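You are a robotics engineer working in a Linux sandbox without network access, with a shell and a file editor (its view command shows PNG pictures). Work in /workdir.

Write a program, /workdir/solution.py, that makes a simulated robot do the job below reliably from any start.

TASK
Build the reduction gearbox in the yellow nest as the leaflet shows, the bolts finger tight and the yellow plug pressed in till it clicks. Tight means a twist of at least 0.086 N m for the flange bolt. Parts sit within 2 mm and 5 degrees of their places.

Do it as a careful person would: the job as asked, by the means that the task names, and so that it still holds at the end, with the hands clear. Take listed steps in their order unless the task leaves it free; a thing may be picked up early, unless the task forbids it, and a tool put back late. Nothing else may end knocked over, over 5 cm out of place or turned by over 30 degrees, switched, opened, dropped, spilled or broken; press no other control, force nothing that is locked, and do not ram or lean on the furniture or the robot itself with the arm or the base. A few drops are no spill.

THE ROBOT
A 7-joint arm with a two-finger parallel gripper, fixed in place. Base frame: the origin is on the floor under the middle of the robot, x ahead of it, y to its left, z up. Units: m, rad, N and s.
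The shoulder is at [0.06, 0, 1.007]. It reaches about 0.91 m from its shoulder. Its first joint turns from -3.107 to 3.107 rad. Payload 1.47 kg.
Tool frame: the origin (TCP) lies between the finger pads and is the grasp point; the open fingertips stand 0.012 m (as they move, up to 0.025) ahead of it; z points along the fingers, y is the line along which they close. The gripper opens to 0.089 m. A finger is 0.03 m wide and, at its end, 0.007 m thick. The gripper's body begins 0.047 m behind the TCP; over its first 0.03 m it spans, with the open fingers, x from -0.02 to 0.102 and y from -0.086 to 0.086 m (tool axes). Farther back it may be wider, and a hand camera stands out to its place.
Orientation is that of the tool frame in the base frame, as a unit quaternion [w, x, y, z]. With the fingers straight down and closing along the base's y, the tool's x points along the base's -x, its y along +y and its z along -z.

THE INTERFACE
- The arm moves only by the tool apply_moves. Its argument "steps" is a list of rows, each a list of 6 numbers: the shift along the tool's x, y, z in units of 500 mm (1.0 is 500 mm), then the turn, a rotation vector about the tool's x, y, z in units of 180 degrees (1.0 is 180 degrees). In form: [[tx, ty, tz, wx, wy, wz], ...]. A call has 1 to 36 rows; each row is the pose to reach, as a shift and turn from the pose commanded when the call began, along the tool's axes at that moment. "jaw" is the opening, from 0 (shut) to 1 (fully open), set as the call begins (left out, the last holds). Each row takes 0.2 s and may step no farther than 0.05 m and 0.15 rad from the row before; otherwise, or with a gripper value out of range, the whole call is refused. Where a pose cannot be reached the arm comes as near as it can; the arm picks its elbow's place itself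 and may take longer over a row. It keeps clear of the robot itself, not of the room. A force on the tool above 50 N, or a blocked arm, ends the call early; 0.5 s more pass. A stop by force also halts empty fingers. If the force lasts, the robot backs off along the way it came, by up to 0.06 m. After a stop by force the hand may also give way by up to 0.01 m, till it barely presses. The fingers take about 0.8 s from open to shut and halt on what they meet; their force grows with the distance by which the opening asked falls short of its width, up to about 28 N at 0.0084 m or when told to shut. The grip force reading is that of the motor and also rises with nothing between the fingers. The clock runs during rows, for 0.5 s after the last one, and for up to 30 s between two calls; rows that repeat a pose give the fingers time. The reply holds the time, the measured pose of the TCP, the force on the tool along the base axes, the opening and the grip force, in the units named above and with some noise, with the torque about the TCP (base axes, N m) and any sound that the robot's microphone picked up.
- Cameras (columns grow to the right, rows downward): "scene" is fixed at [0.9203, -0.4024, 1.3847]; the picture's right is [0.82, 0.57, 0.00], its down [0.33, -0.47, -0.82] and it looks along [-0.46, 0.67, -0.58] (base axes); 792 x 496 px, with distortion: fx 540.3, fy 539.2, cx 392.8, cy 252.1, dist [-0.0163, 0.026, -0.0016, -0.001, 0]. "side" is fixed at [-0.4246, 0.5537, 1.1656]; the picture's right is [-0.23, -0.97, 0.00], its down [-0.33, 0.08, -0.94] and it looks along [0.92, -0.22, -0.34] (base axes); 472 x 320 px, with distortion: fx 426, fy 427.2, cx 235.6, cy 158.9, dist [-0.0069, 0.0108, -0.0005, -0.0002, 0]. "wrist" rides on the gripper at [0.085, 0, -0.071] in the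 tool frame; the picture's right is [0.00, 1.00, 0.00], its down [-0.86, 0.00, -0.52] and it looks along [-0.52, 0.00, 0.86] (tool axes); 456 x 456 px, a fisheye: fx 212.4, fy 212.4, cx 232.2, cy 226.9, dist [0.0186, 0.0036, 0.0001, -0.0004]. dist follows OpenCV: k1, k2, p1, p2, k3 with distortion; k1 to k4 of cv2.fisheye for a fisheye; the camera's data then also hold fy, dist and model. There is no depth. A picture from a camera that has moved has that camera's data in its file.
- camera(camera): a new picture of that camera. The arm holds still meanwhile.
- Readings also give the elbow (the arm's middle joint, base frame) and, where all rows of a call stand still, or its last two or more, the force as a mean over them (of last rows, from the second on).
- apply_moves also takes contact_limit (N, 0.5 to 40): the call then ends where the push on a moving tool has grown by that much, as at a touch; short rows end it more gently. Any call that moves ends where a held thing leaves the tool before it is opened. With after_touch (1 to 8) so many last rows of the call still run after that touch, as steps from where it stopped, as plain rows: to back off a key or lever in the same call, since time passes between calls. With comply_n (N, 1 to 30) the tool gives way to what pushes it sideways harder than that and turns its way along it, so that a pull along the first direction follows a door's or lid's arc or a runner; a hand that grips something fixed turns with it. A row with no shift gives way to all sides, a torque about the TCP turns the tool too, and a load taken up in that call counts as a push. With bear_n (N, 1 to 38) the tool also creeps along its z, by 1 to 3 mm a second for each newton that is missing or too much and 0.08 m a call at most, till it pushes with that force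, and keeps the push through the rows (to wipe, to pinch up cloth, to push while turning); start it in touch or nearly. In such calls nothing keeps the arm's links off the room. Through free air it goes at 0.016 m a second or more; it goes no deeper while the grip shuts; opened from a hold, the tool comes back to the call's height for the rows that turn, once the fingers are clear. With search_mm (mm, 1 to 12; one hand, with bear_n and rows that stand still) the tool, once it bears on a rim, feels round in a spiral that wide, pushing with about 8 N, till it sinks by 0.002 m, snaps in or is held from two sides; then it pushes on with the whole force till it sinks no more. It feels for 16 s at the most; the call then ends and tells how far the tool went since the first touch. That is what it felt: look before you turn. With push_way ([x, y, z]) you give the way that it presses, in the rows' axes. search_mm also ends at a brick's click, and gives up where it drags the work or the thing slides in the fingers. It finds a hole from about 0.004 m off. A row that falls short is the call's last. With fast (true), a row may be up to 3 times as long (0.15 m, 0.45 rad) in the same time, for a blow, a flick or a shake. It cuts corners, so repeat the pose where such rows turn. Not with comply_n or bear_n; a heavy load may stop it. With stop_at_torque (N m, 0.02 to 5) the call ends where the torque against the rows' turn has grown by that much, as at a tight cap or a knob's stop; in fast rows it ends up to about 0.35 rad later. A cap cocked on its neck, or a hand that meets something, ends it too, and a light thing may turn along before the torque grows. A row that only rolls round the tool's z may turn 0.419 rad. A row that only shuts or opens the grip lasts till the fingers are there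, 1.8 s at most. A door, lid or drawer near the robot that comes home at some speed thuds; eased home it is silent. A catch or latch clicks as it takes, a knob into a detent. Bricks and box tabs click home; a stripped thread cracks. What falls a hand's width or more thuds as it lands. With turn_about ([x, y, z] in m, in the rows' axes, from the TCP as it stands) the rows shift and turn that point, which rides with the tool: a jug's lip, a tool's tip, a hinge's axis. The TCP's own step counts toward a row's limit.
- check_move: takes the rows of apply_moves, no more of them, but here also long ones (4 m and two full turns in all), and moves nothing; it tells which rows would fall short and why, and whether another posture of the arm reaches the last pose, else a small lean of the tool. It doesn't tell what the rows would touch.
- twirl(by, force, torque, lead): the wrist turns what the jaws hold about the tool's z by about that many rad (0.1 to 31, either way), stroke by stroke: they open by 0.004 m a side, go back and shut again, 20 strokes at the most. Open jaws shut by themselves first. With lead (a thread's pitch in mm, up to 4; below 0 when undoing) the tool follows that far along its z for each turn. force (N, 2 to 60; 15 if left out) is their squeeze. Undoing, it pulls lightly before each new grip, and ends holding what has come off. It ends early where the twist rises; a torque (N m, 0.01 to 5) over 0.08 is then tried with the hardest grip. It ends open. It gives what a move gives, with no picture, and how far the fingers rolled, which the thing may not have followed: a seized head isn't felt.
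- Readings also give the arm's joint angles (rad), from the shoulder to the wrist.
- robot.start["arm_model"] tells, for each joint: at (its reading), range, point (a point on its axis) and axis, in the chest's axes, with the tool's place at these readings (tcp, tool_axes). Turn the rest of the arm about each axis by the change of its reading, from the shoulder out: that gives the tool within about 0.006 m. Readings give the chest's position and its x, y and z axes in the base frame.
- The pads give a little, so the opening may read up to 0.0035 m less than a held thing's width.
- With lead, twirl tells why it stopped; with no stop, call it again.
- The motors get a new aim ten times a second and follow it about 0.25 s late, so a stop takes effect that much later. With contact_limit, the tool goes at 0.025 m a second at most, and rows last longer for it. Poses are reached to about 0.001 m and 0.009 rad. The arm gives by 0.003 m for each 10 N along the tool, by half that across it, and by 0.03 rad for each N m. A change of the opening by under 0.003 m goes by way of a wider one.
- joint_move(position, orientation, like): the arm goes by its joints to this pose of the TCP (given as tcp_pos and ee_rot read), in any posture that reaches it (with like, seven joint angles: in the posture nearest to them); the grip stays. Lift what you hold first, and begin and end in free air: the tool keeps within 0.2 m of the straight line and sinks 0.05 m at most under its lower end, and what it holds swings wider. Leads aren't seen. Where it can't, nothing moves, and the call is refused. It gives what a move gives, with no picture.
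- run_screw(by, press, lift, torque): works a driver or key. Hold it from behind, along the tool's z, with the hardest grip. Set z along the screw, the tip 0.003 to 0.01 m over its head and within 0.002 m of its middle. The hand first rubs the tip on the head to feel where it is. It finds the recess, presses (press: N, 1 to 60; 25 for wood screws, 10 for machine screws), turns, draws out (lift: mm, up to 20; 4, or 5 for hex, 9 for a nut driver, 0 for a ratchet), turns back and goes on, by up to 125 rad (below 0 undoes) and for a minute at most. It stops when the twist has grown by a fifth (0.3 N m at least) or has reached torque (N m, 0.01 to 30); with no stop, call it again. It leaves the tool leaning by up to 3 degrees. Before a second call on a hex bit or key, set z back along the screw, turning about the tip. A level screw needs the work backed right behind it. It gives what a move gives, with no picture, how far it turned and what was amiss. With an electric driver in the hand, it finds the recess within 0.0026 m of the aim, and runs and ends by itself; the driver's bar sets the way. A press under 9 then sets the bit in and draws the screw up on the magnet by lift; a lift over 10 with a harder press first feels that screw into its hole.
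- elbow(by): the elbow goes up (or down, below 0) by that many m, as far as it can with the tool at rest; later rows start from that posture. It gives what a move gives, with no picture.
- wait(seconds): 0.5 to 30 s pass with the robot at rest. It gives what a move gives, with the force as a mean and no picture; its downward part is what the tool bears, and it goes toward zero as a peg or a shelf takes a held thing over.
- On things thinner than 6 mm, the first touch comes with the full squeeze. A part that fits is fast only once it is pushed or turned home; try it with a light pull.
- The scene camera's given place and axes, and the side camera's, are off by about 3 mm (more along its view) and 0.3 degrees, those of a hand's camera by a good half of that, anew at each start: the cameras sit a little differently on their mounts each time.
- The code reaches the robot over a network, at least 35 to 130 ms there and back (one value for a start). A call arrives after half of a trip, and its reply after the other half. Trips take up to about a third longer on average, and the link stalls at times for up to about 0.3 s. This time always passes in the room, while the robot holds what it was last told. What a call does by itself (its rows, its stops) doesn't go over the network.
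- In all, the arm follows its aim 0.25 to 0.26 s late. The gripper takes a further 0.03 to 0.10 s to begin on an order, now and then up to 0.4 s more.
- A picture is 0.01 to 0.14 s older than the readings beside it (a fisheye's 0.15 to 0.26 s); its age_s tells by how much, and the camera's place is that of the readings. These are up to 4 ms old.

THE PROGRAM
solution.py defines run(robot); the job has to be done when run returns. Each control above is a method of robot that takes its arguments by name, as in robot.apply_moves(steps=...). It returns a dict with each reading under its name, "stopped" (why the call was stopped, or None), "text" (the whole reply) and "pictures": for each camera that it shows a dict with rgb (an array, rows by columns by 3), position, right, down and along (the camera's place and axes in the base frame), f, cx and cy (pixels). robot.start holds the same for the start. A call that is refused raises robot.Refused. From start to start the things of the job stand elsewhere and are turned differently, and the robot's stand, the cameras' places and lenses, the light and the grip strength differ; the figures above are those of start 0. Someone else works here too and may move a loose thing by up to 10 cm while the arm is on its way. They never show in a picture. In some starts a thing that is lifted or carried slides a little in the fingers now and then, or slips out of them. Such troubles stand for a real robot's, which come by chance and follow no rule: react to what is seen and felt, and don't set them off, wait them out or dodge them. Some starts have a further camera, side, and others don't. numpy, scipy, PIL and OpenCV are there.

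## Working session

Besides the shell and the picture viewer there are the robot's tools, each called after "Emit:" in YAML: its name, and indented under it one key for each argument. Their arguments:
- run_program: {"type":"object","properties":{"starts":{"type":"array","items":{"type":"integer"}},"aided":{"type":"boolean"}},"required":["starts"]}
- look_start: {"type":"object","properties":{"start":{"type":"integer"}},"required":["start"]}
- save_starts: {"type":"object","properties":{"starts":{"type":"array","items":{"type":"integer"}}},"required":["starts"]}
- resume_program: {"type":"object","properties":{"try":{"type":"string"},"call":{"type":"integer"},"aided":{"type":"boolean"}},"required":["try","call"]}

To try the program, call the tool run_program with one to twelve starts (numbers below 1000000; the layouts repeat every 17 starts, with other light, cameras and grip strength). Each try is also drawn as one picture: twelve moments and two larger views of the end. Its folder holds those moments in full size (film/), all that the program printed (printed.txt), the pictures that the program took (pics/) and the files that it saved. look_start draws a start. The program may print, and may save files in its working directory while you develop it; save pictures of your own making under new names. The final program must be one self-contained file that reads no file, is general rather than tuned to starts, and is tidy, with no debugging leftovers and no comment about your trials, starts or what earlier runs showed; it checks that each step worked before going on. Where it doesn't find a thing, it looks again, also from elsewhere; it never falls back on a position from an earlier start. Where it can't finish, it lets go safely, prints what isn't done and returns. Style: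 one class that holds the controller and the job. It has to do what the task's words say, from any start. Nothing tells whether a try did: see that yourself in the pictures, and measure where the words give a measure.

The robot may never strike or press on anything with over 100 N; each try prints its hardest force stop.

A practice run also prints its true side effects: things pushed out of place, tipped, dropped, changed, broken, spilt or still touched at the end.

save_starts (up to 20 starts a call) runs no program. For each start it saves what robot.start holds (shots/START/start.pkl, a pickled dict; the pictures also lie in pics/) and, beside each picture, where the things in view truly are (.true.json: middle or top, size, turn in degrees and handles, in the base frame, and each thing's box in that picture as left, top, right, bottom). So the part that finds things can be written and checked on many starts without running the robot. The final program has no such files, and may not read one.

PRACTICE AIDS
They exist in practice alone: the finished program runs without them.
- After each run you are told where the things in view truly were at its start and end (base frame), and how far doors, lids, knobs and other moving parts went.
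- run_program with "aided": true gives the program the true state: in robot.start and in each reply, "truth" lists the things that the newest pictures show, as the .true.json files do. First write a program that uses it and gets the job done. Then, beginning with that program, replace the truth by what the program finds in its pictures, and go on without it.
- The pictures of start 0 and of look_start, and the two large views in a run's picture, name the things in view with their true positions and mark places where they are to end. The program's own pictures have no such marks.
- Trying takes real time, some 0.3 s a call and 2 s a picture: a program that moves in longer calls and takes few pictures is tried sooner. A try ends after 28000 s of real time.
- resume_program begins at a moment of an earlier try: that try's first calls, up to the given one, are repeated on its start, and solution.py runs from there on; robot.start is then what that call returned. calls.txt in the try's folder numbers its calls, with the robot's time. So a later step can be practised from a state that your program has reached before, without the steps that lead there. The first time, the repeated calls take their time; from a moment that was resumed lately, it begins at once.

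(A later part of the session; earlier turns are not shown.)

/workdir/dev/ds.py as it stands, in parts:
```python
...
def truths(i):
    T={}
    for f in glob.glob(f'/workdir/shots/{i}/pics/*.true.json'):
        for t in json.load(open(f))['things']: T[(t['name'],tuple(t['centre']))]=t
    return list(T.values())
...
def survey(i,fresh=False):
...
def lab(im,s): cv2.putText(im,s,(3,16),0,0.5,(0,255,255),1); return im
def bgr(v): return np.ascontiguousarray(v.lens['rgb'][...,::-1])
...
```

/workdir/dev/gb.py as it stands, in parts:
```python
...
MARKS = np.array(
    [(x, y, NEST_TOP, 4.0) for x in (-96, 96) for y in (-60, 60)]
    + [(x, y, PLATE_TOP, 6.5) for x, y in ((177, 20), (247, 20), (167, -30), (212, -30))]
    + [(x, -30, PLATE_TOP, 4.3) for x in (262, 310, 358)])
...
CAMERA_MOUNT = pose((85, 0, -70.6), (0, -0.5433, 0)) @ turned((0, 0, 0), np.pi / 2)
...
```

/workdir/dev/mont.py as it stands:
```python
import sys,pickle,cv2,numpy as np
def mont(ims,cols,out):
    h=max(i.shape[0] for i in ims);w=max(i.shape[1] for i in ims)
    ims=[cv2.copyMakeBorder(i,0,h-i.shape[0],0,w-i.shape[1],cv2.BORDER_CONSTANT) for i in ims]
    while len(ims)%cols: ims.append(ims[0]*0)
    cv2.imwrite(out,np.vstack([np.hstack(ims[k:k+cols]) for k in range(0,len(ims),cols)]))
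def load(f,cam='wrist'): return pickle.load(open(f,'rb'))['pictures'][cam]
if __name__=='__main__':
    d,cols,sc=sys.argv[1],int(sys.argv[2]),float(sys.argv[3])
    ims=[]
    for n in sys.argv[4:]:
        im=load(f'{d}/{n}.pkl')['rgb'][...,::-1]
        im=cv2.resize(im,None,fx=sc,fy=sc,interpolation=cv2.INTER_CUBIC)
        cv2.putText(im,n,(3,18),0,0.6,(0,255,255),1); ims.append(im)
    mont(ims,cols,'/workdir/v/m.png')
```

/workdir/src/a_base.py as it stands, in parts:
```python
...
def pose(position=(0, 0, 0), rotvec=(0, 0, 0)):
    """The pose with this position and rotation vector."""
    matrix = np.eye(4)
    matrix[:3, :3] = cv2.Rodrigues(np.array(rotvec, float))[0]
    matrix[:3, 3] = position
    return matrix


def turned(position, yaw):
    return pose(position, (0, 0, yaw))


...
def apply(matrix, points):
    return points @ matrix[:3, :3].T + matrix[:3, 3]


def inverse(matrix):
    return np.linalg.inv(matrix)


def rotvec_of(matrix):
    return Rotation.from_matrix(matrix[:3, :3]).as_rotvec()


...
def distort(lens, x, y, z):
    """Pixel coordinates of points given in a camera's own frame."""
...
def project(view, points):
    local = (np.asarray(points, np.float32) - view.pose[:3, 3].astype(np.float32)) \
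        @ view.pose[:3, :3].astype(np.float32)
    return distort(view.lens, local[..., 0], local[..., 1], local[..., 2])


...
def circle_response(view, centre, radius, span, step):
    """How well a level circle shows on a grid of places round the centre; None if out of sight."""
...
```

```bash
cd /workdir; cat src/a_base.py
```

```text
"""Builds the reduction gearbox in the yellow nest.

Lengths are millimetres and poses are 4x4 matrices. Most of the work is done in
the bench frame: its origin is on the table under the middle of the nest, x runs
along the table to the right, y away from the robot and z up.
"""
from types import SimpleNamespace

import cv2
import numpy as np
from scipy.optimize import least_squares
from scipy.spatial.transform import Rotation

UP = np.array([0.0, 0.0, 1.0])

# ------------------------------------------------------------------ the bench

TABLE_HEIGHT = 730.0                      # nominal; refined by sight and touch
NEST_TOP, PLATE_TOP = 12.0, 20.0
TABLE = (-445, -210, 455, 340)            # rectangles: left, front, right, back
NEST = (-107, -71, 107, 71)
PLATE = (147, -50, 377, 40)
LABEL = (-36, -67, 36, -53)
LEAFLET = (-212, 136, 212, 340)
LEAFLET_SLOPE, LEAFLET_TOP = 1.73, 265.0
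POSTS = [(-86.5, 0), (-70, 16), (-70, -16), (68, 46), (68, -46), (85, 30), (85, -30)]
POST_TOP = 29.0
# Screws and holes that serve as calibration marks: x, y, z, radius.
MARKS = np.array(
    [(x, y, NEST_TOP, 4.0) for x in (-96, 96) for y in (-60, 60)]
    + [(x, y, PLATE_TOP, 6.5) for x, y in ((177, 20), (247, 20), (167, -30), (212, -30))]
    + [(x, -30, PLATE_TOP, 4.3) for x in (262, 310, 358)])

# ------------------------------------------------------------------- geometry


def pose(position=(0, 0, 0), rotvec=(0, 0, 0)):
    """The pose with this position and rotation vector."""
    matrix = np.eye(4)
    matrix[:3, :3] = cv2.Rodrigues(np.array(rotvec, float))[0]
    matrix[:3, 3] = position
    return matrix


def turned(position, yaw):
    return pose(position, (0, 0, yaw))


def raised(matrix, height):
    return pose((0, 0, height)) @ matrix


def apply(matrix, points):
    return points @ matrix[:3, :3].T + matrix[:3, 3]


def inverse(matrix):
    return np.linalg.inv(matrix)


def rotvec_of(matrix):
    return Rotation.from_matrix(matrix[:3, :3]).as_rotvec()


def wrap(angle):
    return (angle + np.pi) % (2 * np.pi) - np.pi


def bearing_of(vector):
    return np.arctan2(vector[1], vector[0])


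def ring(count):
    """Unit vectors round the z axis."""
    angle = (np.arange(count) + 0.5) * 2 * np.pi / count
    return np.stack([np.cos(angle), np.sin(angle), 0 * angle], 1)


def inside(rectangle, x, y, margin=0.0):
    left, front, right, back = rectangle
    return (x > left - margin) & (x < right + margin) & (y > front - margin) & (y < back + margin)


def support_height(x, y):
    return NEST_TOP * inside(NEST, x, y) + PLATE_TOP * inside(PLATE, x, y)


# ------------------------------------------------------------------- the hand

OPEN = 89.0
PAD = 16.0                                # half the width of a finger
CAMERA_MOUNT = pose((85, 0, -70.6), (0, -0.5433, 0)) @ turned((0, 0, 0), np.pi / 2)


def fingertip(width):
    """How far the fingertips stand ahead of the TCP at this opening."""
    return np.sqrt(55.0 ** 2 - (35.465 - (OPEN - width) / 2) ** 2) - 30.04


def finger_boxes(width):
    """One finger with its linkage, as boxes x0, x1, y0, y1, z0, z1 in the tool frame."""
    y, z = width / 2, fingertip(width)
    return [(-PAD, PAD, y, y + 7.5, z - 41, z), (-9, 9, y, y + 14.5, z - 45, z - 8),
            (-14, 14, max(y - 2, 0), y + 18, -50, z - 41), (-13, 13, y + 6, y + 31, -60, z - 51),
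            (-8, 8, y + 6, y + 42, -70, z - 58), (-8, 8, y + 6, y + 51, -80, z - 65)]


# The hand's body, its camera and the wrist (the halves with y > 0).
BODY_BOXES = [(-24, 31, 0, 52, -75, -47), (-38, 38, 0, 53, -170, -75), (-59, -38, 0, 18, -120, -81),
              (74, 111, 0, 15, -101, -66), (38, 74, 0, 7, -128, -92), (-50, 50, 0, 55, -290, -170)]

# ------------------------------------------------------------------- pictures


def distort(lens, x, y, z):
    """Pixel coordinates of points given in a camera's own frame."""
    k = [float(value) for value in lens["dist"]]
    if lens["model"] == "fisheye":
        radius = np.sqrt(x * x + y * y) + 1e-6
        angle = np.arctan2(radius, z)
        square = angle * angle
        scale = angle * (1 + square * (k[0] + square * (k[1] + square * (k[2] + square * k[3])))) / radius
    else:
        square = (x * x + y * y) / (z * z)
        scale = (1 + square * (k[0] + square * k[1])) / z
    return x * scale * lens["f"] + lens["cx"], y * scale * lens["fy"] + lens["cy"]


def project(view, points):
    local = (np.asarray(points, np.float32) - view.pose[:3, 3].astype(np.float32)) \
        @ view.pose[:3, :3].astype(np.float32)
    return distort(view.lens, local[..., 0], local[..., 1], local[..., 2])


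def sample(image, pixels):
    """The image at these pixel coordinates, zero outside it."""
    u, v = (np.asarray(p, np.float32) for p in pixels)
    values = cv2.remap(image, u.reshape(-1, u.shape[-1]), v.reshape(-1, u.shape[-1]), cv2.INTER_LINEAR)
    return values.reshape(u.shape + image.shape[2:])


def fisheye_rays(lens):
    """The direction of each pixel in the camera's frame."""
    rows, columns = lens["rgb"].shape[:2]
    x, y = np.meshgrid((np.arange(columns) - lens["cx"]) / lens["f"], (np.arange(rows) - lens["cy"]) / lens["fy"])
    radius = np.hypot(x, y) + 1e-9
    angles = np.linspace(0, 1.7, 400)
    radii = (distort(lens, np.sin(angles), 0 * angles, np.cos(angles))[0] - lens["cx"]) / lens["f"]
    angle = np.interp(radius, radii, angles)
    return np.dstack([x / radius * np.sin(angle), y / radius * np.sin(angle), np.cos(angle)]).astype(np.float32)


def unobstructed(lens, mount, width):
    """Mask of the wrist picture without its dark corners and the hand."""
    rows, columns = lens["rgb"].shape[:2]
    mask = np.zeros((rows, columns), np.uint8)
    cv2.circle(mask, (round(lens["cx"]), round(lens["cy"])), round(1.05 * lens["f"]), 1, -1)
    camera = SimpleNamespace(lens=lens, pose=mount)
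    for x0, x1, y0, y1, z0, z1 in finger_boxes(width) + BODY_BOXES[:1]:
        for side in (-1, 1):
            corners = [(x, side * y, z) for x in (x0, x1) for y in np.linspace(y0, y1, 3) for z in (z0, z1)]
            outline = cv2.convexHull(np.stack(project(camera, corners), 1))
            cv2.fillConvexPoly(mask, np.round(outline).astype(np.int32), 0)
    mask[round(lens["cy"] + 0.6 * lens["f"]):] = 0
    return cv2.erode(mask, np.ones((5, 5)), borderValue=0)


def edge_field(rgb, mask):
    """Edges as (cos, sin) of twice their normal's angle, scaled to about 1 on their crest."""
    smooth = cv2.GaussianBlur(rgb.astype(np.float32), (0, 0), 0.6)
    dx, dy = cv2.Scharr(smooth, -1, 1, 0) / 32, cv2.Scharr(smooth, -1, 0, 1) / 32
    xx, yy, xy = (dx * dx).mean(2), (dy * dy).mean(2), (dx * dy).mean(2)
    strength = np.sqrt(xx + yy)
    scale = mask / ((strength + 1e-3) * (cv2.dilate(strength, np.ones((3, 3))) + 3.0))
    return np.dstack([(xx - yy) * scale, 2 * xy * scale, mask]).astype(np.float32)


def make_view(picture, tool, width, mount, rays):
    mask = unobstructed(picture, mount, width)
    return SimpleNamespace(lens=picture, tool=tool, pose=tool @ mount, rays=rays, mask=mask,
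                           edges=edge_field(picture["rgb"], mask), cues=None)


def edge_normals(view, points, tangents):
    """What edge_field holds where the picture has an edge along these tangents."""
    (u0, v0), (u1, v1) = project(view, points - 0.5 * tangents), project(view, points + 0.5 * tangents)
    angle = 2 * np.arctan2(u1 - u0, v0 - v1)
    return np.stack([np.cos(angle), np.sin(angle)], -1)


def edge_response(view, points, normals):
    return (sample(view.edges, project(view, points))[..., :2] * normals).sum(-1)


# ---------------------------------------------------------------- calibration


def find_nest(picture):
    """Rough pose of the bench frame in the base frame from one picture, or None."""
    step = 4.0
    x, y = np.meshgrid(np.arange(-900, 1000, step), np.arange(-950, 950, step))
    camera = SimpleNamespace(lens=picture, pose=np.eye(4))
    camera.pose[:3] = np.column_stack([picture[key] for key in ("right", "down", "along", "position")])
    camera.pose[:3, 3] *= 1000
    points = np.dstack([x, y, 0 * x + TABLE_HEIGHT + NEST_TOP])
    sight = points - camera.pose[:3, 3]
    ahead = sight @ camera.pose[:3, 2] > 0.45 * np.linalg.norm(sight, axis=2)
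    red, green, blue = np.moveaxis(sample(picture["rgb"], project(camera, points)) * ahead[..., None] * 1.0, 2, 0)
    table = (green > 1.12 * red) & (green > 1.02 * blue) & (green > 30)
    yellow = ((red > 1.9 * blue) & (green > 1.6 * blue) & (red > 0.95 * green) & (red > 60)).astype(np.uint8)
    yellow = cv2.morphologyEx(yellow, cv2.MORPH_OPEN, np.ones((3, 3)))
    best, best_misfit = None, 110.0
    for contour in cv2.findContours(yellow, cv2.RETR_EXTERNAL, cv2.CHAIN_APPROX_SIMPLE)[0]:
        (column, row), (length, depth), angle = cv2.minAreaRect(contour)
        if length < depth:
            length, depth, angle = depth, length, angle + 90
        border = cv2.drawContours(np.zeros_like(yellow), [contour], -1, 1, 15)
        cv2.drawContours(border, [contour], -1, 0, -1)
        misfit = abs(length * step - 2 * NEST[2]) + abs(depth * step - 2 * NEST[3]) \
            + 100 * (1 - table[border > 0].mean())
        if misfit < best_misfit:
            frame = turned((x[0, 0] + column * step, y[0, 0] + row * step, TABLE_HEIGHT), np.radians(angle))
            best = frame if frame[:2, 1] @ frame[:2, 3] > 0 else frame @ turned((0, 0, 0), np.pi)
            best_misfit = misfit
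    return best


def circle_response(view, centre, radius, span, step):
    """How well a level circle shows on a grid of places round the centre; None if out of sight."""
    around = ring(20)
    points = centre + radius * around
    sight = view.pose[:3, 3] - centre
    if sample(view.edges, project(view, points))[:, 2].min() < 1 or np.linalg.norm(sight) > 1.6 * sight[2]:
        return None
    shifts = np.arange(-span, span + 1e-6, step)
    grid = np.dstack([*np.meshgrid(shifts, shifts), np.zeros((len(shifts),) * 2)])
    normals = edge_normals(view, points, np.cross(UP, around))
    return grid, edge_response(view, points + grid[:, :, None], normals).mean(-1)


def match_marks(views):
    """The shift and turn of the bench frame, up to 3 cm and 6 degrees, that best meets the marks."""
    span, shifts = 54, np.arange(-30, 31)
    maps = np.zeros((len(MARKS), 2 * span + 1, 2 * span + 1), np.float32)
    for view in views:
        for index, mark in enumerate(MARKS):
            found = circle_response(view, mark[:3], mark[3], span, 1.0)
            if found is not None:
                maps[index] += cv2.GaussianBlur(cv2.dilate(found[1].clip(0) ** 2, np.ones((5, 5))), (0, 0), 1.5)
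    x, y = np.meshgrid(shifts, shifts)
    trials = []
    for yaw in np.radians(np.arange(-6, 6.1, 0.5)):
        moved = apply(turned((0, 0, 0), yaw), MARKS[:, :3]) - MARKS[:, :3] + span
        total = sum(sample(grid, (x + dx, y + dy)) for grid, (dx, dy, _) in zip(maps, moved))
        peak = total.argmax()
        trials.append((total.flat[peak], x.flat[peak], y.flat[peak], yaw))
    _, dx, dy, yaw = max(trials)
    return turned((dx, dy, 0), yaw)


def calibrate(views, mount):
    """Solves for the bench frame (within the views' frame) and the camera's mount.

    Returns both and the number of sightings of marks that agree with them.
    """
    frame, agreeing = match_marks(views), 0

    def cameras(x):
        return [SimpleNamespace(lens=view.lens, edges=view.edges, pose=view.tool @ mount @ pose(x[4:7], x[7:] / 200))
                for view in views]

    def marks(x):
        return apply(frame @ turned(x[:3], x[3] / 200), MARKS[:, :3])

    def residuals(x):
        seen, places = cameras(x), marks(x)
        errors = [np.array(project(seen[i], places[j]), float) - pixel for i, j, pixel in sightings]
        return np.concatenate(errors + [x[4:] / 20])

    x = np.zeros(10)
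    for span, step in ((6.0, 0.4), (2.0, 0.15), (1.2, 0.1)):
        sightings = []
        for i, camera in enumerate(cameras(x)):
            for j, place in enumerate(marks(x)):
                found = circle_response(camera, place, MARKS[j, 3], span, step)
                if found is not None and found[1].max() > 0.45:
                    weight = (found[1] - 0.9 * found[1].max()).clip(0)
                    shift = (found[0] * weight[..., None]).sum((0, 1)) / weight.sum()
                    sightings.append((i, j, np.array(project(camera, place + shift), float)))
        if len(sightings) < 8:
            return frame, mount, 0
        solution = least_squares(lambda d: residuals(x + d - 1), np.ones(10), loss="cauchy",
                                 f_scale=step * 2, diff_step=0.02)
        x = x + solution.x - 1
        agreeing = int((np.linalg.norm(solution.fun[:-6].reshape(-1, 2), axis=1) < 0.7).sum())
    return frame @ turned(x[:3], x[3] / 200), mount @ pose(x[4:7], x[7:] / 200), agreeing
```

```bash
cd /workdir; cat dev/ds.py; echo ------; cat dev/ex.py; echo -----; cat dev/lib.py
```

```text
import sys,pickle,json,glob,time,os; sys.path.insert(0,'/workdir/dev')
from gb import *
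from mont import mont
np.set_printoptions(suppress=True,precision=2,linewidth=170)
def truths(i):
    T={}
    for f in glob.glob(f'/workdir/shots/{i}/pics/*.true.json'):
        for t in json.load(open(f))['things']: T[(t['name'],tuple(t['centre']))]=t
    return list(T.values())
def tool_of(tcp,q):
    M=np.eye(4); M[:3,:3]=Rotation.from_quat([*q[1:],q[0]]).as_matrix(); M[:3,3]=np.array(tcp)*1e3; return M
def survey(i,fresh=False):
    S=pickle.load(open(f'/workdir/data/survey{i}.pkl','rb'))['views']; rays=fisheye_rays(S[0]); f=f'/workdir/data/cal{i}.pkl'
    if fresh or not os.path.exists(f):
        F=find_nest(pickle.load(open(f'/workdir/shots/{i}/start.pkl','rb'))['pictures']['scene'])
        V=[make_view(p,inverse(F)@tool_of(p['tcp'],p['quat']),OPEN,CAMERA_MOUNT,rays) for p in S]
        t=time.time(); d,m,n=calibrate(V,CAMERA_MOUNT); F=F@d; e=inverse(CAMERA_MOUNT)@m
        print(i,'n',n,'shift',d[:3,3],'frame',F[:3,3],np.degrees(rotvec_of(F)[2]).round(2),'mount',e[:3,3],rotvec_of(e)*1e3,round(time.time()-t,1))
        pickle.dump((F,m),open(f,'wb'))
    F,m=pickle.load(open(f,'rb'))
    return F,m,[make_view(p,inverse(F)@tool_of(p['tcp'],p['quat']),OPEN,m,rays) for p in S]
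def lab(im,s): cv2.putText(im,s,(3,16),0,0.5,(0,255,255),1); return im
def bgr(v): return np.ascontiguousarray(v.lens['rgb'][...,::-1])
if __name__=='__main__':
    print(CAMERA_MOUNT)
    for i in range(17): F,m,V=survey(i,True)
    im=bgr(V[5]); im[V[5].mask==0]//=2; im[V[5].mask==0,2]+=60
    mont([im,cv2.cvtColor((np.hypot(V[5].edges[...,0],V[5].edges[...,1])*255).astype(np.uint8),cv2.COLOR_GRAY2BGR)],2,'v/m.png')
------
import sys,time; sys.path.insert(0,'/workdir/dev')
from lib import *
np.set_printoptions(suppress=True,precision=3,linewidth=170)
MODEL=pickle.load(open('/workdir/shots/6/start.pkl','rb'))['arm_model']
def fk(q):
    m=MODEL;R=np.eye(3);t=np.zeros(3);ax=[];pt=[]
    for a,p,d in zip(np.array(m['axis']),np.array(m['point']),np.array(q)-m['at']):
        ax.append(R@a);pt.append(R@p+t)
        r=Rot.from_rotvec(a/np.linalg.norm(a)*d).as_matrix(); t=t+R@(p-r@p); R=R@r
    return R@m['tcp']+t+[0,0,1.007],R@np.array(m['tool_axes']).T,np.array(ax),np.array(pt)+[0,0,1.007]
def ik(p,R):
    az=azim(p-0.15*R[:,2]); q=np.array([az,0.4,0,1.6,0,1.1,wrap(az-yaw_of(R)+np.pi)]); k=[0,1,3,4,5,6]
    for _ in range(40):
        P,Q,ax,pt=fk(q); e=np.r_[p-P,0.3*Rot.from_matrix(R@Q.T).as_rotvec()]
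        if np.linalg.norm(e)<3e-4: break
        J=np.c_[np.cross(ax,P-pt),0.3*ax].T[:,k]
        d=np.linalg.solve(J.T@J+1e-4*np.eye(6),J.T@e); q[k]+=d*min(1,0.4/abs(d).max())
    q[6]=wrap(q[6]); return q,np.linalg.norm(e)
def tip(w): return 0.012+np.sqrt(.055**2-(.035465-(.089-w)/2)**2)-.042039
class X(Arm):
    def jm(s,p,R):
        q,e=ik(np.array(p),R); s.last=s.r.joint_move(position=list(map(float,p)),orientation=list(map(float,Rq(R))),like=list(map(float,q)))
        s.cp=np.array(p,float);s.cR=R; return q
    def jaw(s,w,n=1): s.last=s.r.apply_moves(steps=[[0]*6]*n,jaw=float(np.clip(w/0.089,0,1))); return s.last
    def raw(s,n=1,**kw):
        s.last=s.r.apply_moves(steps=[[0]*6]*n,**kw); s.sync(); return s.last
    def tx(s): print('   ',s.last['text'].replace('\n',' | ')[:700])
    def extra(s):
        keys=('clock','tcp_pos','ee_rot','wrist_force','ft_torque','width','gripper_force','joint angles','elbow','chest','mean force')
        return ' | '.join(l for l in s.last['text'].split('\n') if not l.startswith(keys))
    def say(s,tag=''):
        l=s.last; e=Rot.from_matrix(s.R@s.cR.T).as_rotvec()
        print(tag,'t%.1f'%l['clock'],'p',(s.p*1e3).round(1),'e',((s.p-s.cp)*1e3).round(1),(e*1e3).round(0),'F',l['wrist_force'],'w%.1f'%(l['width']*1e3),'g',l['gripper_force'],s.extra())
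    def snap(s,name,cam='wrist'):
        r=s.r.camera(camera=cam); r['pictures'][cam]['tcp']=s.p; r['pictures'][cam]['R']=s.R; pickle.dump(r,open(name+'.pkl','wb'))
NEST=np.array([.37346,.33069]); NY=np.radians(-45)
def W(u,v,z,o=NEST,y=NY): return np.array([o[0]+u*np.cos(y)-v*np.sin(y),o[1]+u*np.sin(y)+v*np.cos(y),z])
def head(p,yaw,period=np.pi):
    """heading closest to the natural one"""
    nat=azim(p)+np.pi; return nat+(yaw-nat+period/2)%period-period/2
def pick(a,P,ztip,d,yaw=None,op=None,name='',clear=.87):
    """returns the offset of the part's axis in the tool frame"""
    g=np.array([P[0],P[1],ztip+tip(d)]); R=down(head(g,yaw) if yaw is not None else azim(g)+np.pi)
    if a.cp[2]<clear-.001: a.go([*a.cp[:2],clear])
    a.jm([*g[:2],max(clear,g[2]+.03)],R)
    a.go(g+[0,0,.02],jaw=(op or d+.016)/.089)
    a.go(g,step=.01,hold=3); 
    a.jaw(0); a.say(name+' shut'); off=a.R.T@(np.array([P[0],P[1],a.p[2]])-a.p); off[1]=0
    dz=a.p[2]-g[2]
    a.go([*g[:2],max(clear,g[2]+.08)],hold=3); print('   wt',a.last.get('mean force'),'w',a.last['width']); a.snap(name+'_hand')
    return off,dz
def over(a,T,z,yaw,off,name='',clear=.87):
    R=down(head(T,yaw) if yaw is not None else azim(T)+np.pi); t=np.array([T[0],T[1],z])-R@off
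    a.jm([*t[:2],max(clear,z+.02)],R); a.go(t,hold=4); a.say(name+' over'); a.snap(name+'_over'); return t
def boxes(w):
    t=tip(w);h=w/2
    B=[(-.016,.016,h,h+.0075,t),(-.009,.009,h,h+.0145,t-.008),(-.014,.014,h-.004,h+.018,t-.041),(-.013,.013,h,h+.03,t-.05),(-.008,.008,h,h+.042,t-.058),(-.008,.008,0,h+.052,t-.064),
       (-.024,.032,0,.053,-.046),(-.04,.04,0,.053,-.075),(-.059,0,0,.018,-.081),(.073,.111,0,.016,-.065),(0,.1,0,.008,-.085)]
    return np.array(B)
def clearance(p,R,w,O):
    L=(O[:,:3]-p)@R; B=boxes(w); x,y,z=L[:,:1],abs(L[:,1:2]),L[:,2:]
    d=np.sqrt(np.maximum(np.maximum(B[:,0]-x,x-B[:,1]),0)**2+np.maximum(np.maximum(B[:,2]-y,y-B[:,3]),0)**2+np.maximum(z-B[:,4],0)**2)
    return (d.min(1)-O[:,3]).min()
def col(x,y,z0,z1,r):
    a=np.arange(12)*np.pi/6
    return np.array([[x+r*np.cos(b),y+r*np.sin(b),z,0.001] for z in np.r_[np.arange(z1,z0,-.006)] for b in a])
S6=dict(b0=(.253,.254,.73,.742,.014),b1=(.539,-.043,.73,.742,.014),b2=(.699,.043,.73,.742,.014),b3=(.482,.063,.73,.742,.014),b4=(.533,.313,.73,.742,.014),b5=(.447,.023,.73,.742,.014),
  inp=(.546,.024,.73,.818,.008),lay=(.471,.318,.742,.799,.012),drv=(.611,.120,.74,.828,.008),g0=(-.005,.541,.73,.742,.025),g1=(.067,.613,.73,.742,.025),sp=(.351,.158,.73,.748,.0105),
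  d0=(.388,.179,.73,.752,.006),d1=(.459,.104,.73,.752,.006),t0=(.3445,.243,.73,.802,.009),t1=(.556,.268,.73,.802,.009),t2=(.606,-.034,.73,.802,.009),plug=(.327,.4743,.73,.744,.0125))
def obst(S,skip):
    u,v=np.meshgrid(np.arange(-.2,.22,.01),np.arange(0,.27,.01))
    L=np.array([[*W(a,.143+b*.577,.73+b),0.003] for a,b in zip(u.ravel(),v.ravel())])
    return np.vstack([col(*v) for k,v in S.items() if k not in skip]+[L])
def bestyaw(g,w,O):
    nat=azim(g)+np.pi; c=[(min(clearance(g,down(nat+d),w,O),.012)-.001*abs(d),nat+d) for d in np.arange(-2.6,2.61,.1)]
    s,y=max(c); return y,s
def pick2(a,S,name,gone,ztip,d,op=None,clear=.88,yaw=None):
    P=S[name]; g=np.array([P[0],P[1],ztip+tip(d)]); op=op or d+.014
    y,s=bestyaw(g,op,obst(S,gone+[name])); R=down(y if yaw is None else yaw); gone.append(name)
    if a.cp[2]<clear-.001: a.go([*a.cp[:2],clear])
    a.jm([*g[:2],max(clear,g[2]+.03)],R); a.jaw(op)
    a.go(g+[0,0,.02]); a.go(g,step=.01,hold=3)
    a.jaw(0); off=a.R.T@(np.array([P[0],P[1],a.p[2]])-a.p); off[1]=0
    below=a.p[2]-P[2]; w=a.last['width']
    a.go([*g[:2],max(clear,g[2]+.07)],hold=3); print(name,'clear %.0f'%(s*1e3),'wt',a.last['mean force'][2],'w',w,a.last['width'],a.last['stopped'] or ''); a.snap(name+'_hand')
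    return off,below
def put(a,name,T,zmouth,depth,yaw,off,below,clear=.88,lim=5):
    """foot 4 mm over the mouth, then down by contact"""
    R=down(head(T,yaw)); t=np.array([T[0],T[1],zmouth+.004+below])-R@off
    a.jm([*t[:2],max(clear,t[2]+.02)],R)
    if a.last['stopped']: print('JM',a.last['stopped']); raise SystemExit
    a.go(t,hold=4); e=a.p-t; a.snap(name+'_over')
    a.go(t-[0,0,.004+depth],step=.005,hold=2,contact_limit=lim)
    print('   e',(e*1e3).round(1),'->',((a.p-t)[:2]*1e3).round(1),'foot %.1f'%((a.p[2]-below-.742)*1e3),'F',a.last['wrist_force'],'STOP' if a.last['stopped'] else '')
    return t
def bear(a,below,n=8,rows=5,**kw):
    p=a.p; a.raw(rows,bear_n=n,**kw); print('   bear',n,'foot %.1f'%((a.p[2]-below-.742)*1e3),'moved',((a.p-p)*1e3).round(1),'F',a.last['wrist_force'],'w',a.last['width'],a.extra().split('|',1)[1:] )
def leave(a,name,w,z=.88):
    a.jaw(w); a.go([*a.cp[:2],max(z,a.cp[2]+.04)],hold=3); a.snap(name+'_after')
def things(r):
    T=r.get('truth'); return T if isinstance(T,list) else T['things']
def near(a,P,word,say=None):
    r=a.r.camera(camera='wrist'); T=[t for t in things(r) if word in t['name']]
    t=min(T,key=lambda t:np.linalg.norm(np.array(t['centre'][:len(P)])-P))
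    if say: print('   ',say,t['centre'],'tilt',t.get('tilt'),'yaw',t['yaw'])
    return t
def press(a,T,z,yaw,n=15,name='press'):
    a.jaw(0); R=a.cR if yaw is None else down(head(T,yaw))
    a.go([*T[:2],z+.008+tip(0)],R,hold=2); a.go([*T[:2],z-.004+tip(0)],step=.003,contact_limit=6); print('   touch tip %.1f'%((a.p[2]-tip(0)-.742)*1e3))
    bear(a,tip(0),n,8); a.go([*T[:2],.87],jaw=1,hold=3)
def seat(a,bl,foot,n=8):
    bear(a,bl,n)
    for k in range(2):
        if a.p[2]-bl-.742>foot+.0025:
            t=a.last['clock']; bear(a,bl,n+2,3,search_mm=3); print('      search took',round(a.last['clock']-t,1))
-----
import numpy as np, cv2, pickle, json
from scipy.spatial.transform import Rotation as Rot
def rays(p, uv):
    uv=np.asarray(uv,float).reshape(-1,1,2)
    K=np.array([[p['f'],0,p['cx']],[0,p.get('fy',p['f']),p['cy']],[0,0,1]])
    if p['model']=='fisheye': n=cv2.fisheye.undistortPoints(uv,K,np.array(p['dist'],float))
    else: n=cv2.undistortPoints(uv,K,np.array(p['dist'],float))
    n=n.reshape(-1,2)
    d=n[:,:1]*np.array(p['right'])+n[:,1:]*np.array(p['down'])+np.array(p['along'])
    return d/np.linalg.norm(d,axis=1,keepdims=True)
def onplane(p,uv,z):
    d=rays(p,uv); o=np.array(p['position'])
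    return o+d*((z-o[2])/d[:,2:])
def proj(p,X):
    X=np.asarray(X,float); c=(X-np.array(p['position']))@np.array([p['right'],p['down'],p['along']]).T
    x,y,z=c[...,0],c[...,1],c[...,2]; k=p['dist']
    if p['model']=='fisheye':
        r=np.hypot(x,y)+1e-12; t=np.arctan2(r,z); t2=t*t
        s=t*(1+t2*(k[0]+t2*(k[1]+t2*(k[2]+t2*k[3]))))/r; a,b=x*s,y*s
    else:
        a,b=x/z,y/z; r2=a*a+b*b; g=1+r2*(k[0]+r2*(k[1]+r2*k[4]))
        a,b=a*g+2*k[2]*a*b+k[3]*(r2+2*a*a), b*g+k[2]*(r2+2*b*b)+2*k[3]*a*b
    return np.stack([a*p['f']+p['cx'],b*p.get('fy',p['f'])+p['cy']],-1)
def tri(ps,uvs):
    A=np.zeros((3,3));b=np.zeros(3)
    for p,uv in zip(ps,uvs):
        d=rays(p,uv)[0];M=np.eye(3)-np.outer(d,d);A+=M;b+=M@np.array(p['position'])
    return np.linalg.solve(A,b)
def qR(q): return Rot.from_quat([q[1],q[2],q[3],q[0]]).as_matrix()
def Rq(R):
    q=Rot.from_matrix(R).as_quat(); return [q[3],q[0],q[1],q[2]]
def down(yaw,pitch=0):
    """fingers down; yaw = heading of -x tool (the way the camera looks); pitch tilts fingers toward heading"""
    return Rot.from_euler('z',yaw).as_matrix()@Rot.from_euler('y',-pitch).as_matrix()@np.diag([-1.,1,-1])

CAM=np.array([0.085,0,-0.071])
class Arm:
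    def __init__(s,robot):
        s.r=robot; s.last=robot.start; s.sync()
    def sync(s): s.cp=s.p; s.cR=s.R
    @property
    def p(s): return np.array(s.last['tcp_pos'])
    @property
    def R(s): return qR(s.last['ee_rot'])
    @property
    def F(s): return np.array(s.last['wrist_force'])
    def path(s,pts,step=0.045,hold=0,rstep=0.14,**kw):
        poses=[];p0,R0=s.cp,s.cR
        for p,R in pts:
            p=np.array(p,float); R=R0 if R is None else R
            w=Rot.from_matrix(R0.T@R).as_rotvec()
            n=max(1,int(np.ceil(max(np.linalg.norm(p-p0)/step,np.linalg.norm(w)/rstep))))
            poses+=[(p0+(p-p0)*i/n,R0@Rot.from_rotvec(w*i/n).as_matrix()) for i in range(1,n+1)]
            p0,R0=p,R
        poses+=[poses[-1]]*hold
        while poses:
            m=0
            while m<min(36,len(poses)) and Rot.from_matrix(s.cR.T@poses[m][1]).magnitude()<3.0: m+=1
            c,poses=poses[:m],poses[m:]
            rows=[list(s.cR.T@(p-s.cp)/0.5)+list(Rot.from_matrix(s.cR.T@R).as_rotvec()/np.pi) for p,R in c]
            s.last=s.r.apply_moves(steps=rows,**kw)
            s.cp,s.cR=c[-1]
            if s.last['stopped']: s.sync(); break
        return s.last
    def go(s,p,R=None,**kw): return s.path([(p,R)],**kw)
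    def pic(s,cam='wrist',name=None):
        r=s.r.camera(camera=cam); p=r['pictures'][cam]
        if 'tcp_pos' in r: s.last=r
        if name: pickle.dump(r,open(name+'.pkl','wb'))
        return p
    def say(s,tag=''):
        l=s.last
        e=Rot.from_matrix(s.R@s.cR.T).as_rotvec()
        print(tag,'t',l['clock'],'p',l['tcp_pos'],'err',((s.p-s.cp)*1e3).round(1),(e*1e3).round(0),'F',l['wrist_force'],'w',l['width'],'g',l['gripper_force'],l['stopped'] or '')
SH=np.array([0.06,0,1.007])
def reach(p,R):
    z=R[:,2]; d=np.array(p)-0.2468*z-SH; h=d@z; rho=np.linalg.norm(d-h*z)
    return np.hypot(rho-0.076,h)
def azim(p): return np.arctan2(p[1]-SH[1],p[0]-SH[0])
def wrap(a): return (a+np.pi)%(2*np.pi)-np.pi
def yaw_of(R): return np.arctan2(-R[0,1],R[1,1])
def travel(a,p,R,up=0.93,hold=3,**kw):
    p=np.array(p,float); p0=a.cp.copy(); R0=a.cR
    y0=azim(p0)+np.pi+wrap(yaw_of(R0)-azim(p0)-np.pi); y1=azim(p)+np.pi+wrap(yaw_of(R)-azim(p)-np.pi)
    t0=Rot.from_matrix(Rot.from_euler('z',-y0).as_matrix()@R0@np.diag([-1.,1,-1])).as_rotvec()
    t1=Rot.from_matrix(Rot.from_euler('z',-y1).as_matrix()@R@np.diag([-1.,1,-1])).as_rotvec()
    A=np.array([*p0[:2],max(up,p0[2])]);B=np.array([*p[:2],max(up,p[2])])
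    n=max(1,int(np.ceil(max(np.linalg.norm(B-A)/0.044,np.hypot(abs(y1-y0),np.linalg.norm(t1-t0))/0.135))))
    pts=[(A,R0)] if A[2]>p0[2] else []
    for i in range(1,n+1):
        f=i/n; pts.append((A+(B-A)*f,Rot.from_euler('z',y0+(y1-y0)*f).as_matrix()@Rot.from_rotvec(t0+(t1-t0)*f).as_matrix()@np.diag([-1.,1,-1])))
    if B[2]>p[2]: pts.append((p,R))
    r=a.path(pts,hold=hold,**kw)
    if np.linalg.norm(a.p-a.cp)>0.006: print('SHORT',r['text']); a.sync()
    return r
def truth(r,name): return [t for t in r['truth'] if name in t['name']] if isinstance(r['truth'],list) else [t for t in r['truth']['things'] if name in t['name']]
```

```bash
cd /workdir; cat dev/mont.py; cat > dev/t20.py <<'E'
from ds import *
F,m,V=survey(15)
mont([lab(bgr(v),str(i)) for i,v in enumerate(V)],4,'v/m.png')
for t in truths(15): print(t['name'],apply(inverse(F),np.array(t['centre'])*1e3),t['size'],t.get('yaw'),t.get('tilt'),t.get('foot_top_z'))
E
python3 dev/t20.py
```

```text
import sys,pickle,cv2,numpy as np
def mont(ims,cols,out):
    h=max(i.shape[0] for i in ims);w=max(i.shape[1] for i in ims)
    ims=[cv2.copyMakeBorder(i,0,h-i.shape[0],0,w-i.shape[1],cv2.BORDER_CONSTANT) for i in ims]
    while len(ims)%cols: ims.append(ims[0]*0)
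    cv2.imwrite(out,np.vstack([np.hstack(ims[k:k+cols]) for k in range(0,len(ims),cols)]))
def load(f,cam='wrist'): return pickle.load(open(f,'rb'))['pictures'][cam]
if __name__=='__main__':
    d,cols,sc=sys.argv[1],int(sys.argv[2]),float(sys.argv[3])
    ims=[]
    for n in sys.argv[4:]:
        im=load(f'{d}/{n}.pkl')['rgb'][...,::-1]
        im=cv2.resize(im,None,fx=sc,fy=sc,interpolation=cv2.INTER_CUBIC)
        cv2.putText(im,n,(3,18),0,0.6,(0,255,255),1); ims.append(im)
    mont(ims,cols,'/workdir/v/m.png')
lower reducer case [-204.9   -89.55   10.35] [0.159, 0.096, 0.026] 137.0 0 [0.73, 0.756]
reducer cover [-324.75  213.66   24.35] [0.158, 0.096, 0.054] -61.0 0 [0.73, 0.784]
sealed ball bearing [-159.76   15.15    3.35] [0.028, 0.028, 0.012] -30.0 0 [0.73, 0.742]
sealed ball bearing [ 225.06 -117.34    3.35] [0.028, 0.028, 0.012] 59.0 0 [0.73, 0.742]
sealed ball bearing [123.14 -34.02   3.35] [0.028, 0.028, 0.012] 111.0 0 [0.73, 0.742]
sealed ball bearing [  63.84 -118.94    3.35] [0.028, 0.028, 0.012] -177.0 0 [0.73, 0.742]
sealed ball bearing [211.38  91.24   3.35] [0.028, 0.028, 0.012] -11.0 0 [0.73, 0.742]
sealed ball bearing [427.96 -82.46   3.35] [0.028, 0.028, 0.012] -113.0 0 [0.73, 0.742]
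splined input shaft [442.05 -44.26   9.35] [0.024, 0.024, 0.088] 50.0 90 [0.728, 0.756]
short layshaft [-11.94 -20.74  38.35] [0.024, 0.024, 0.057] -126.0 0 [0.742, 0.799]
plain drive shaft [316.82  19.94  51.35] [0.021, 0.021, 0.088] -45.0 0 [0.74, 0.828]
reducer gear [-345.08   67.26    3.35] [0.049, 0.049, 0.012] -165.0 0 [0.73, 0.742]
reducer gear [-406.49  -31.1     3.35] [0.049, 0.049, 0.012] -78.0 0 [0.73, 0.742]
brass spacer tube [ 128.2  -130.89    6.35] [0.021, 0.021, 0.018] 70.0 0 [0.73, 0.748]
black dowel [362.91 -88.19   8.35] [0.012, 0.012, 0.022] 114.0 0 [0.73, 0.752]
black dowel [-52.38 101.54   3.35] [0.012, 0.012, 0.022] 145.0 90 [0.729, 0.743]
```

View /workdir/v/m.png

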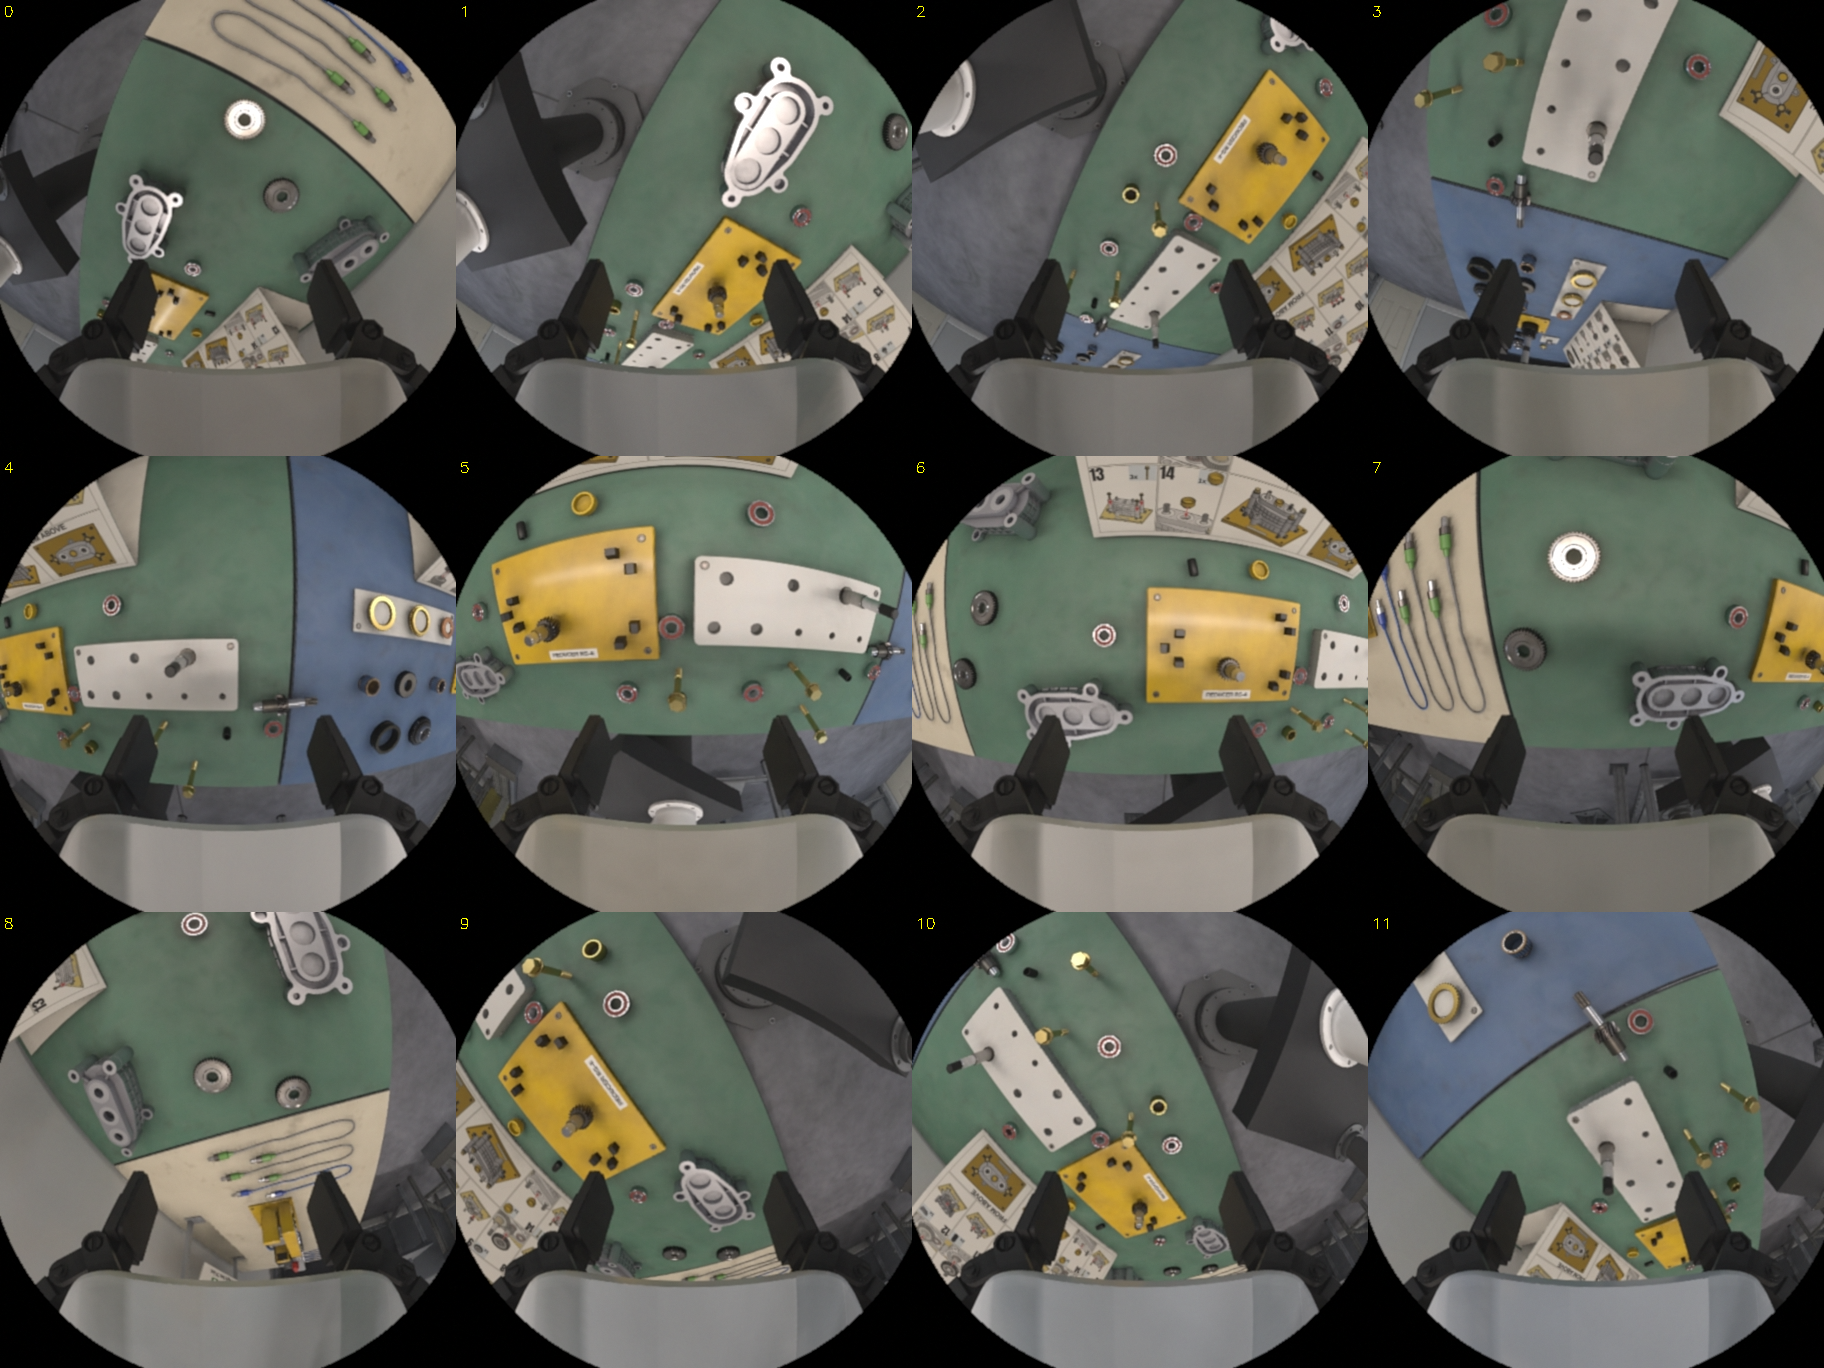

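```bash
cd /workdir; cat > dev/t21.py <<'E'
from ds import *
from scipy.sparse import lil_matrix
D=[]
for i in range(17):
    F,m,V=survey(i); S=[]
    for k,v in enumerate(V):
        for j,mk in enumerate(MARKS):
            f=circle_response(v,mk[:3],mk[3],2.0,0.1)
            if f is not None and f[1].max()>0.45:
                w=(f[1]-0.9*f[1].max()).clip(0); sh=(f[0]*w[...,None]).sum((0,1))/w.sum()
                S.append((k,j,np.array(project(v,mk[:3]+sh),float)))
    D.append((F,m,[(v.lens,F@v.tool) for v in V],S))
def proj(lens,P,X):
    l=(X-P[:3,3])@P[:3,:3]; return np.array(distort(lens,*l))
n=len(MARKS)
def res(x):
    M=MARKS[:,:3]+x[:3*n].reshape(n,3); out=[]
    for i,(F,m,V,S) in enumerate(D):
        y=x[3*n+9*i:3*n+9*i+9]; G=F@turned((y[0],y[1],730-F[2,3]),y[2]/200); mm=m@pose(y[3:6],y[6:]/200); X=apply(G,M)
        P=[t@mm for l,t in V]
        out+=[proj(V[k][0],P[k],X[j])-px for k,j,px in S]
    d=x[:3*n].reshape(n,3)[:4]
    out.append([d[:,0].mean()*10,d[:,1].mean()*10,(d[:,1]*MARKS[:4,0]-d[:,0]*MARKS[:4,1]).mean()/10])
    return np.concatenate(out)
N=3*n+9*17; r0=res(np.zeros(N)); sp=lil_matrix((len(r0),N)); r=0
for i,(F,m,V,S) in enumerate(D):
    for k,j,px in S: sp[r:r+2,3*j:3*j+3]=1; sp[r:r+2,3*n+9*i:3*n+9*i+9]=1; r+=2
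sp[r:,:12]=1
x=np.zeros(N)
from scipy.optimize._numdiff import approx_derivative
for it in range(6):
    r=res(x); J=approx_derivative(res,x,method='2-point',abs_step=1e-3,sparsity=sp).toarray(); w=1/(1+(r/0.4)**2); w[-3:]=1
    x-=np.linalg.solve(J.T@(J*w[:,None])+1e-6*np.eye(N),J.T@(w*r)); print(np.median(abs(res(x))))
print(MARKS[:,:3]+x[:3*n].reshape(n,3))
for i,(F,m,V,S) in enumerate(D):
    y=x[3*n+9*i:3*n+9*i+9]; G=F@turned((y[0],y[1],730-F[2,3]),y[2]/200); e=inverse(CAMERA_MOUNT)@m@pose(y[3:6],y[6:]/200)
    T=[t for t in truths(i) if 'drive' in t['name']][0]
    print(i,G[:3,3],np.degrees(rotvec_of(G)[2]).round(2),e[:3,3],rotvec_of(e)*1e3,apply(inverse(G),np.array(T['centre'])*1e3))
E
time python3 dev/t21.py
```

```text
0.09747394560207567
0.09589466520833412
0.09571370205947005
0.09569257293640021
0.09566361568059278
0.09568427556511949
[[-95.97 -59.96  12.15]
 [-95.93  59.96  12.47]
 [ 95.97 -59.97  12.04]
 [ 95.93  59.97  12.19]
 [177.12  18.9   21.72]
 [247.11  18.91  21.68]
 [167.14 -31.09  21.69]
 [212.11 -31.04  21.61]
 [262.06 -31.06  21.66]
 [310.02 -31.04  21.69]
 [357.93 -31.1   21.7 ]]
0 [550.23 366.27 730.  ] -45.04 [ 0.67  0.49 -1.38] [0.6  1.19 0.71] [317.51  18.95  54.  ]
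1 [373.47 401.61 730.  ] -45.01 [ 1.59  0.46 -2.24] [-1.55  1.14 -3.15] [316.88  19.11  54.  ]
2 [444.02 401.6  730.  ] -45.04 [1.47 1.43 1.23] [-0.45  1.65  2.84] [317.18  19.57  54.  ]
3 [408.72 507.75 730.  ] -45.05 [-0.84  1.32 -3.15] [-0.87  3.01 -3.4 ] [316.79  19.01  54.  ]
4 [302.68 401.62 730.  ] -44.99 [3.03 0.16 1.4 ] [-0.79  2.02  1.27] [316.74  18.82  54.  ]
5 [373.51 401.56 730.  ] -45.06 [ 1.5  -0.44  0.32] [-1.1   1.96 -0.22] [316.8   19.36  54.  ]
6 [373.48 330.87 730.  ] -45.0 [0.95 2.04 3.14] [ 1.88  0.09 -1.73] [317.06  18.85  54.  ]
7 [444.01 401.54 730.  ] -44.99 [-0.69  0.45  2.75] [-1.78 -0.58 -1.28] [317.16  19.36  54.  ]
8 [373.37 401.75 730.  ] -45.01 [ 1.44 -0.11  0.12] [-5.64  0.55 -0.52] [317.05  19.05  54.  ]
9 [498.07  70.03 730.  ] -89.98 [ 0.41  0.84 -0.65] [-1.3   1.34  3.16] [317.04  18.84  54.  ]
10 [373.37 401.63 730.  ] -44.98 [ 0.68 -1.65  1.3 ] [-5.86 -3.11  1.17] [316.97  18.99  54.  ]
11 [497.87 170.09 730.  ] -90.01 [-0.13  2.46 -0.66] [0.9  0.68 2.38] [317.09  19.17  54.  ]
12 [338.09 366.16 730.  ] -45.03 [-1.07  0.83 -1.8 ] [0.69 1.09 3.09] [317.53  19.09  54.  ]
13 [444.28 330.96 730.  ] -45.0 [0.05 0.94 0.32] [-2.3   1.23  3.32] [317.26  18.93  54.  ]
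14 [337.98 366.13 730.  ] -44.99 [-0.27 -0.12  0.85] [ 1.3   4.24 -1.79] [317.6   18.98  54.  ]
15 [302.55 401.69 730.  ] -44.96 [-0.04  1.35  1.95] [-2.86  3.3  -0.95] [316.89  18.72  54.  ]
16 [444.11 330.83 730.  ] -45.03 [ 0.72  1.68 -3.43] [1.65 0.75 2.2 ] [317.28  19.28  54.  ]
real	0m21.074s
user	0m17.841s
sys	0m0.606s
```

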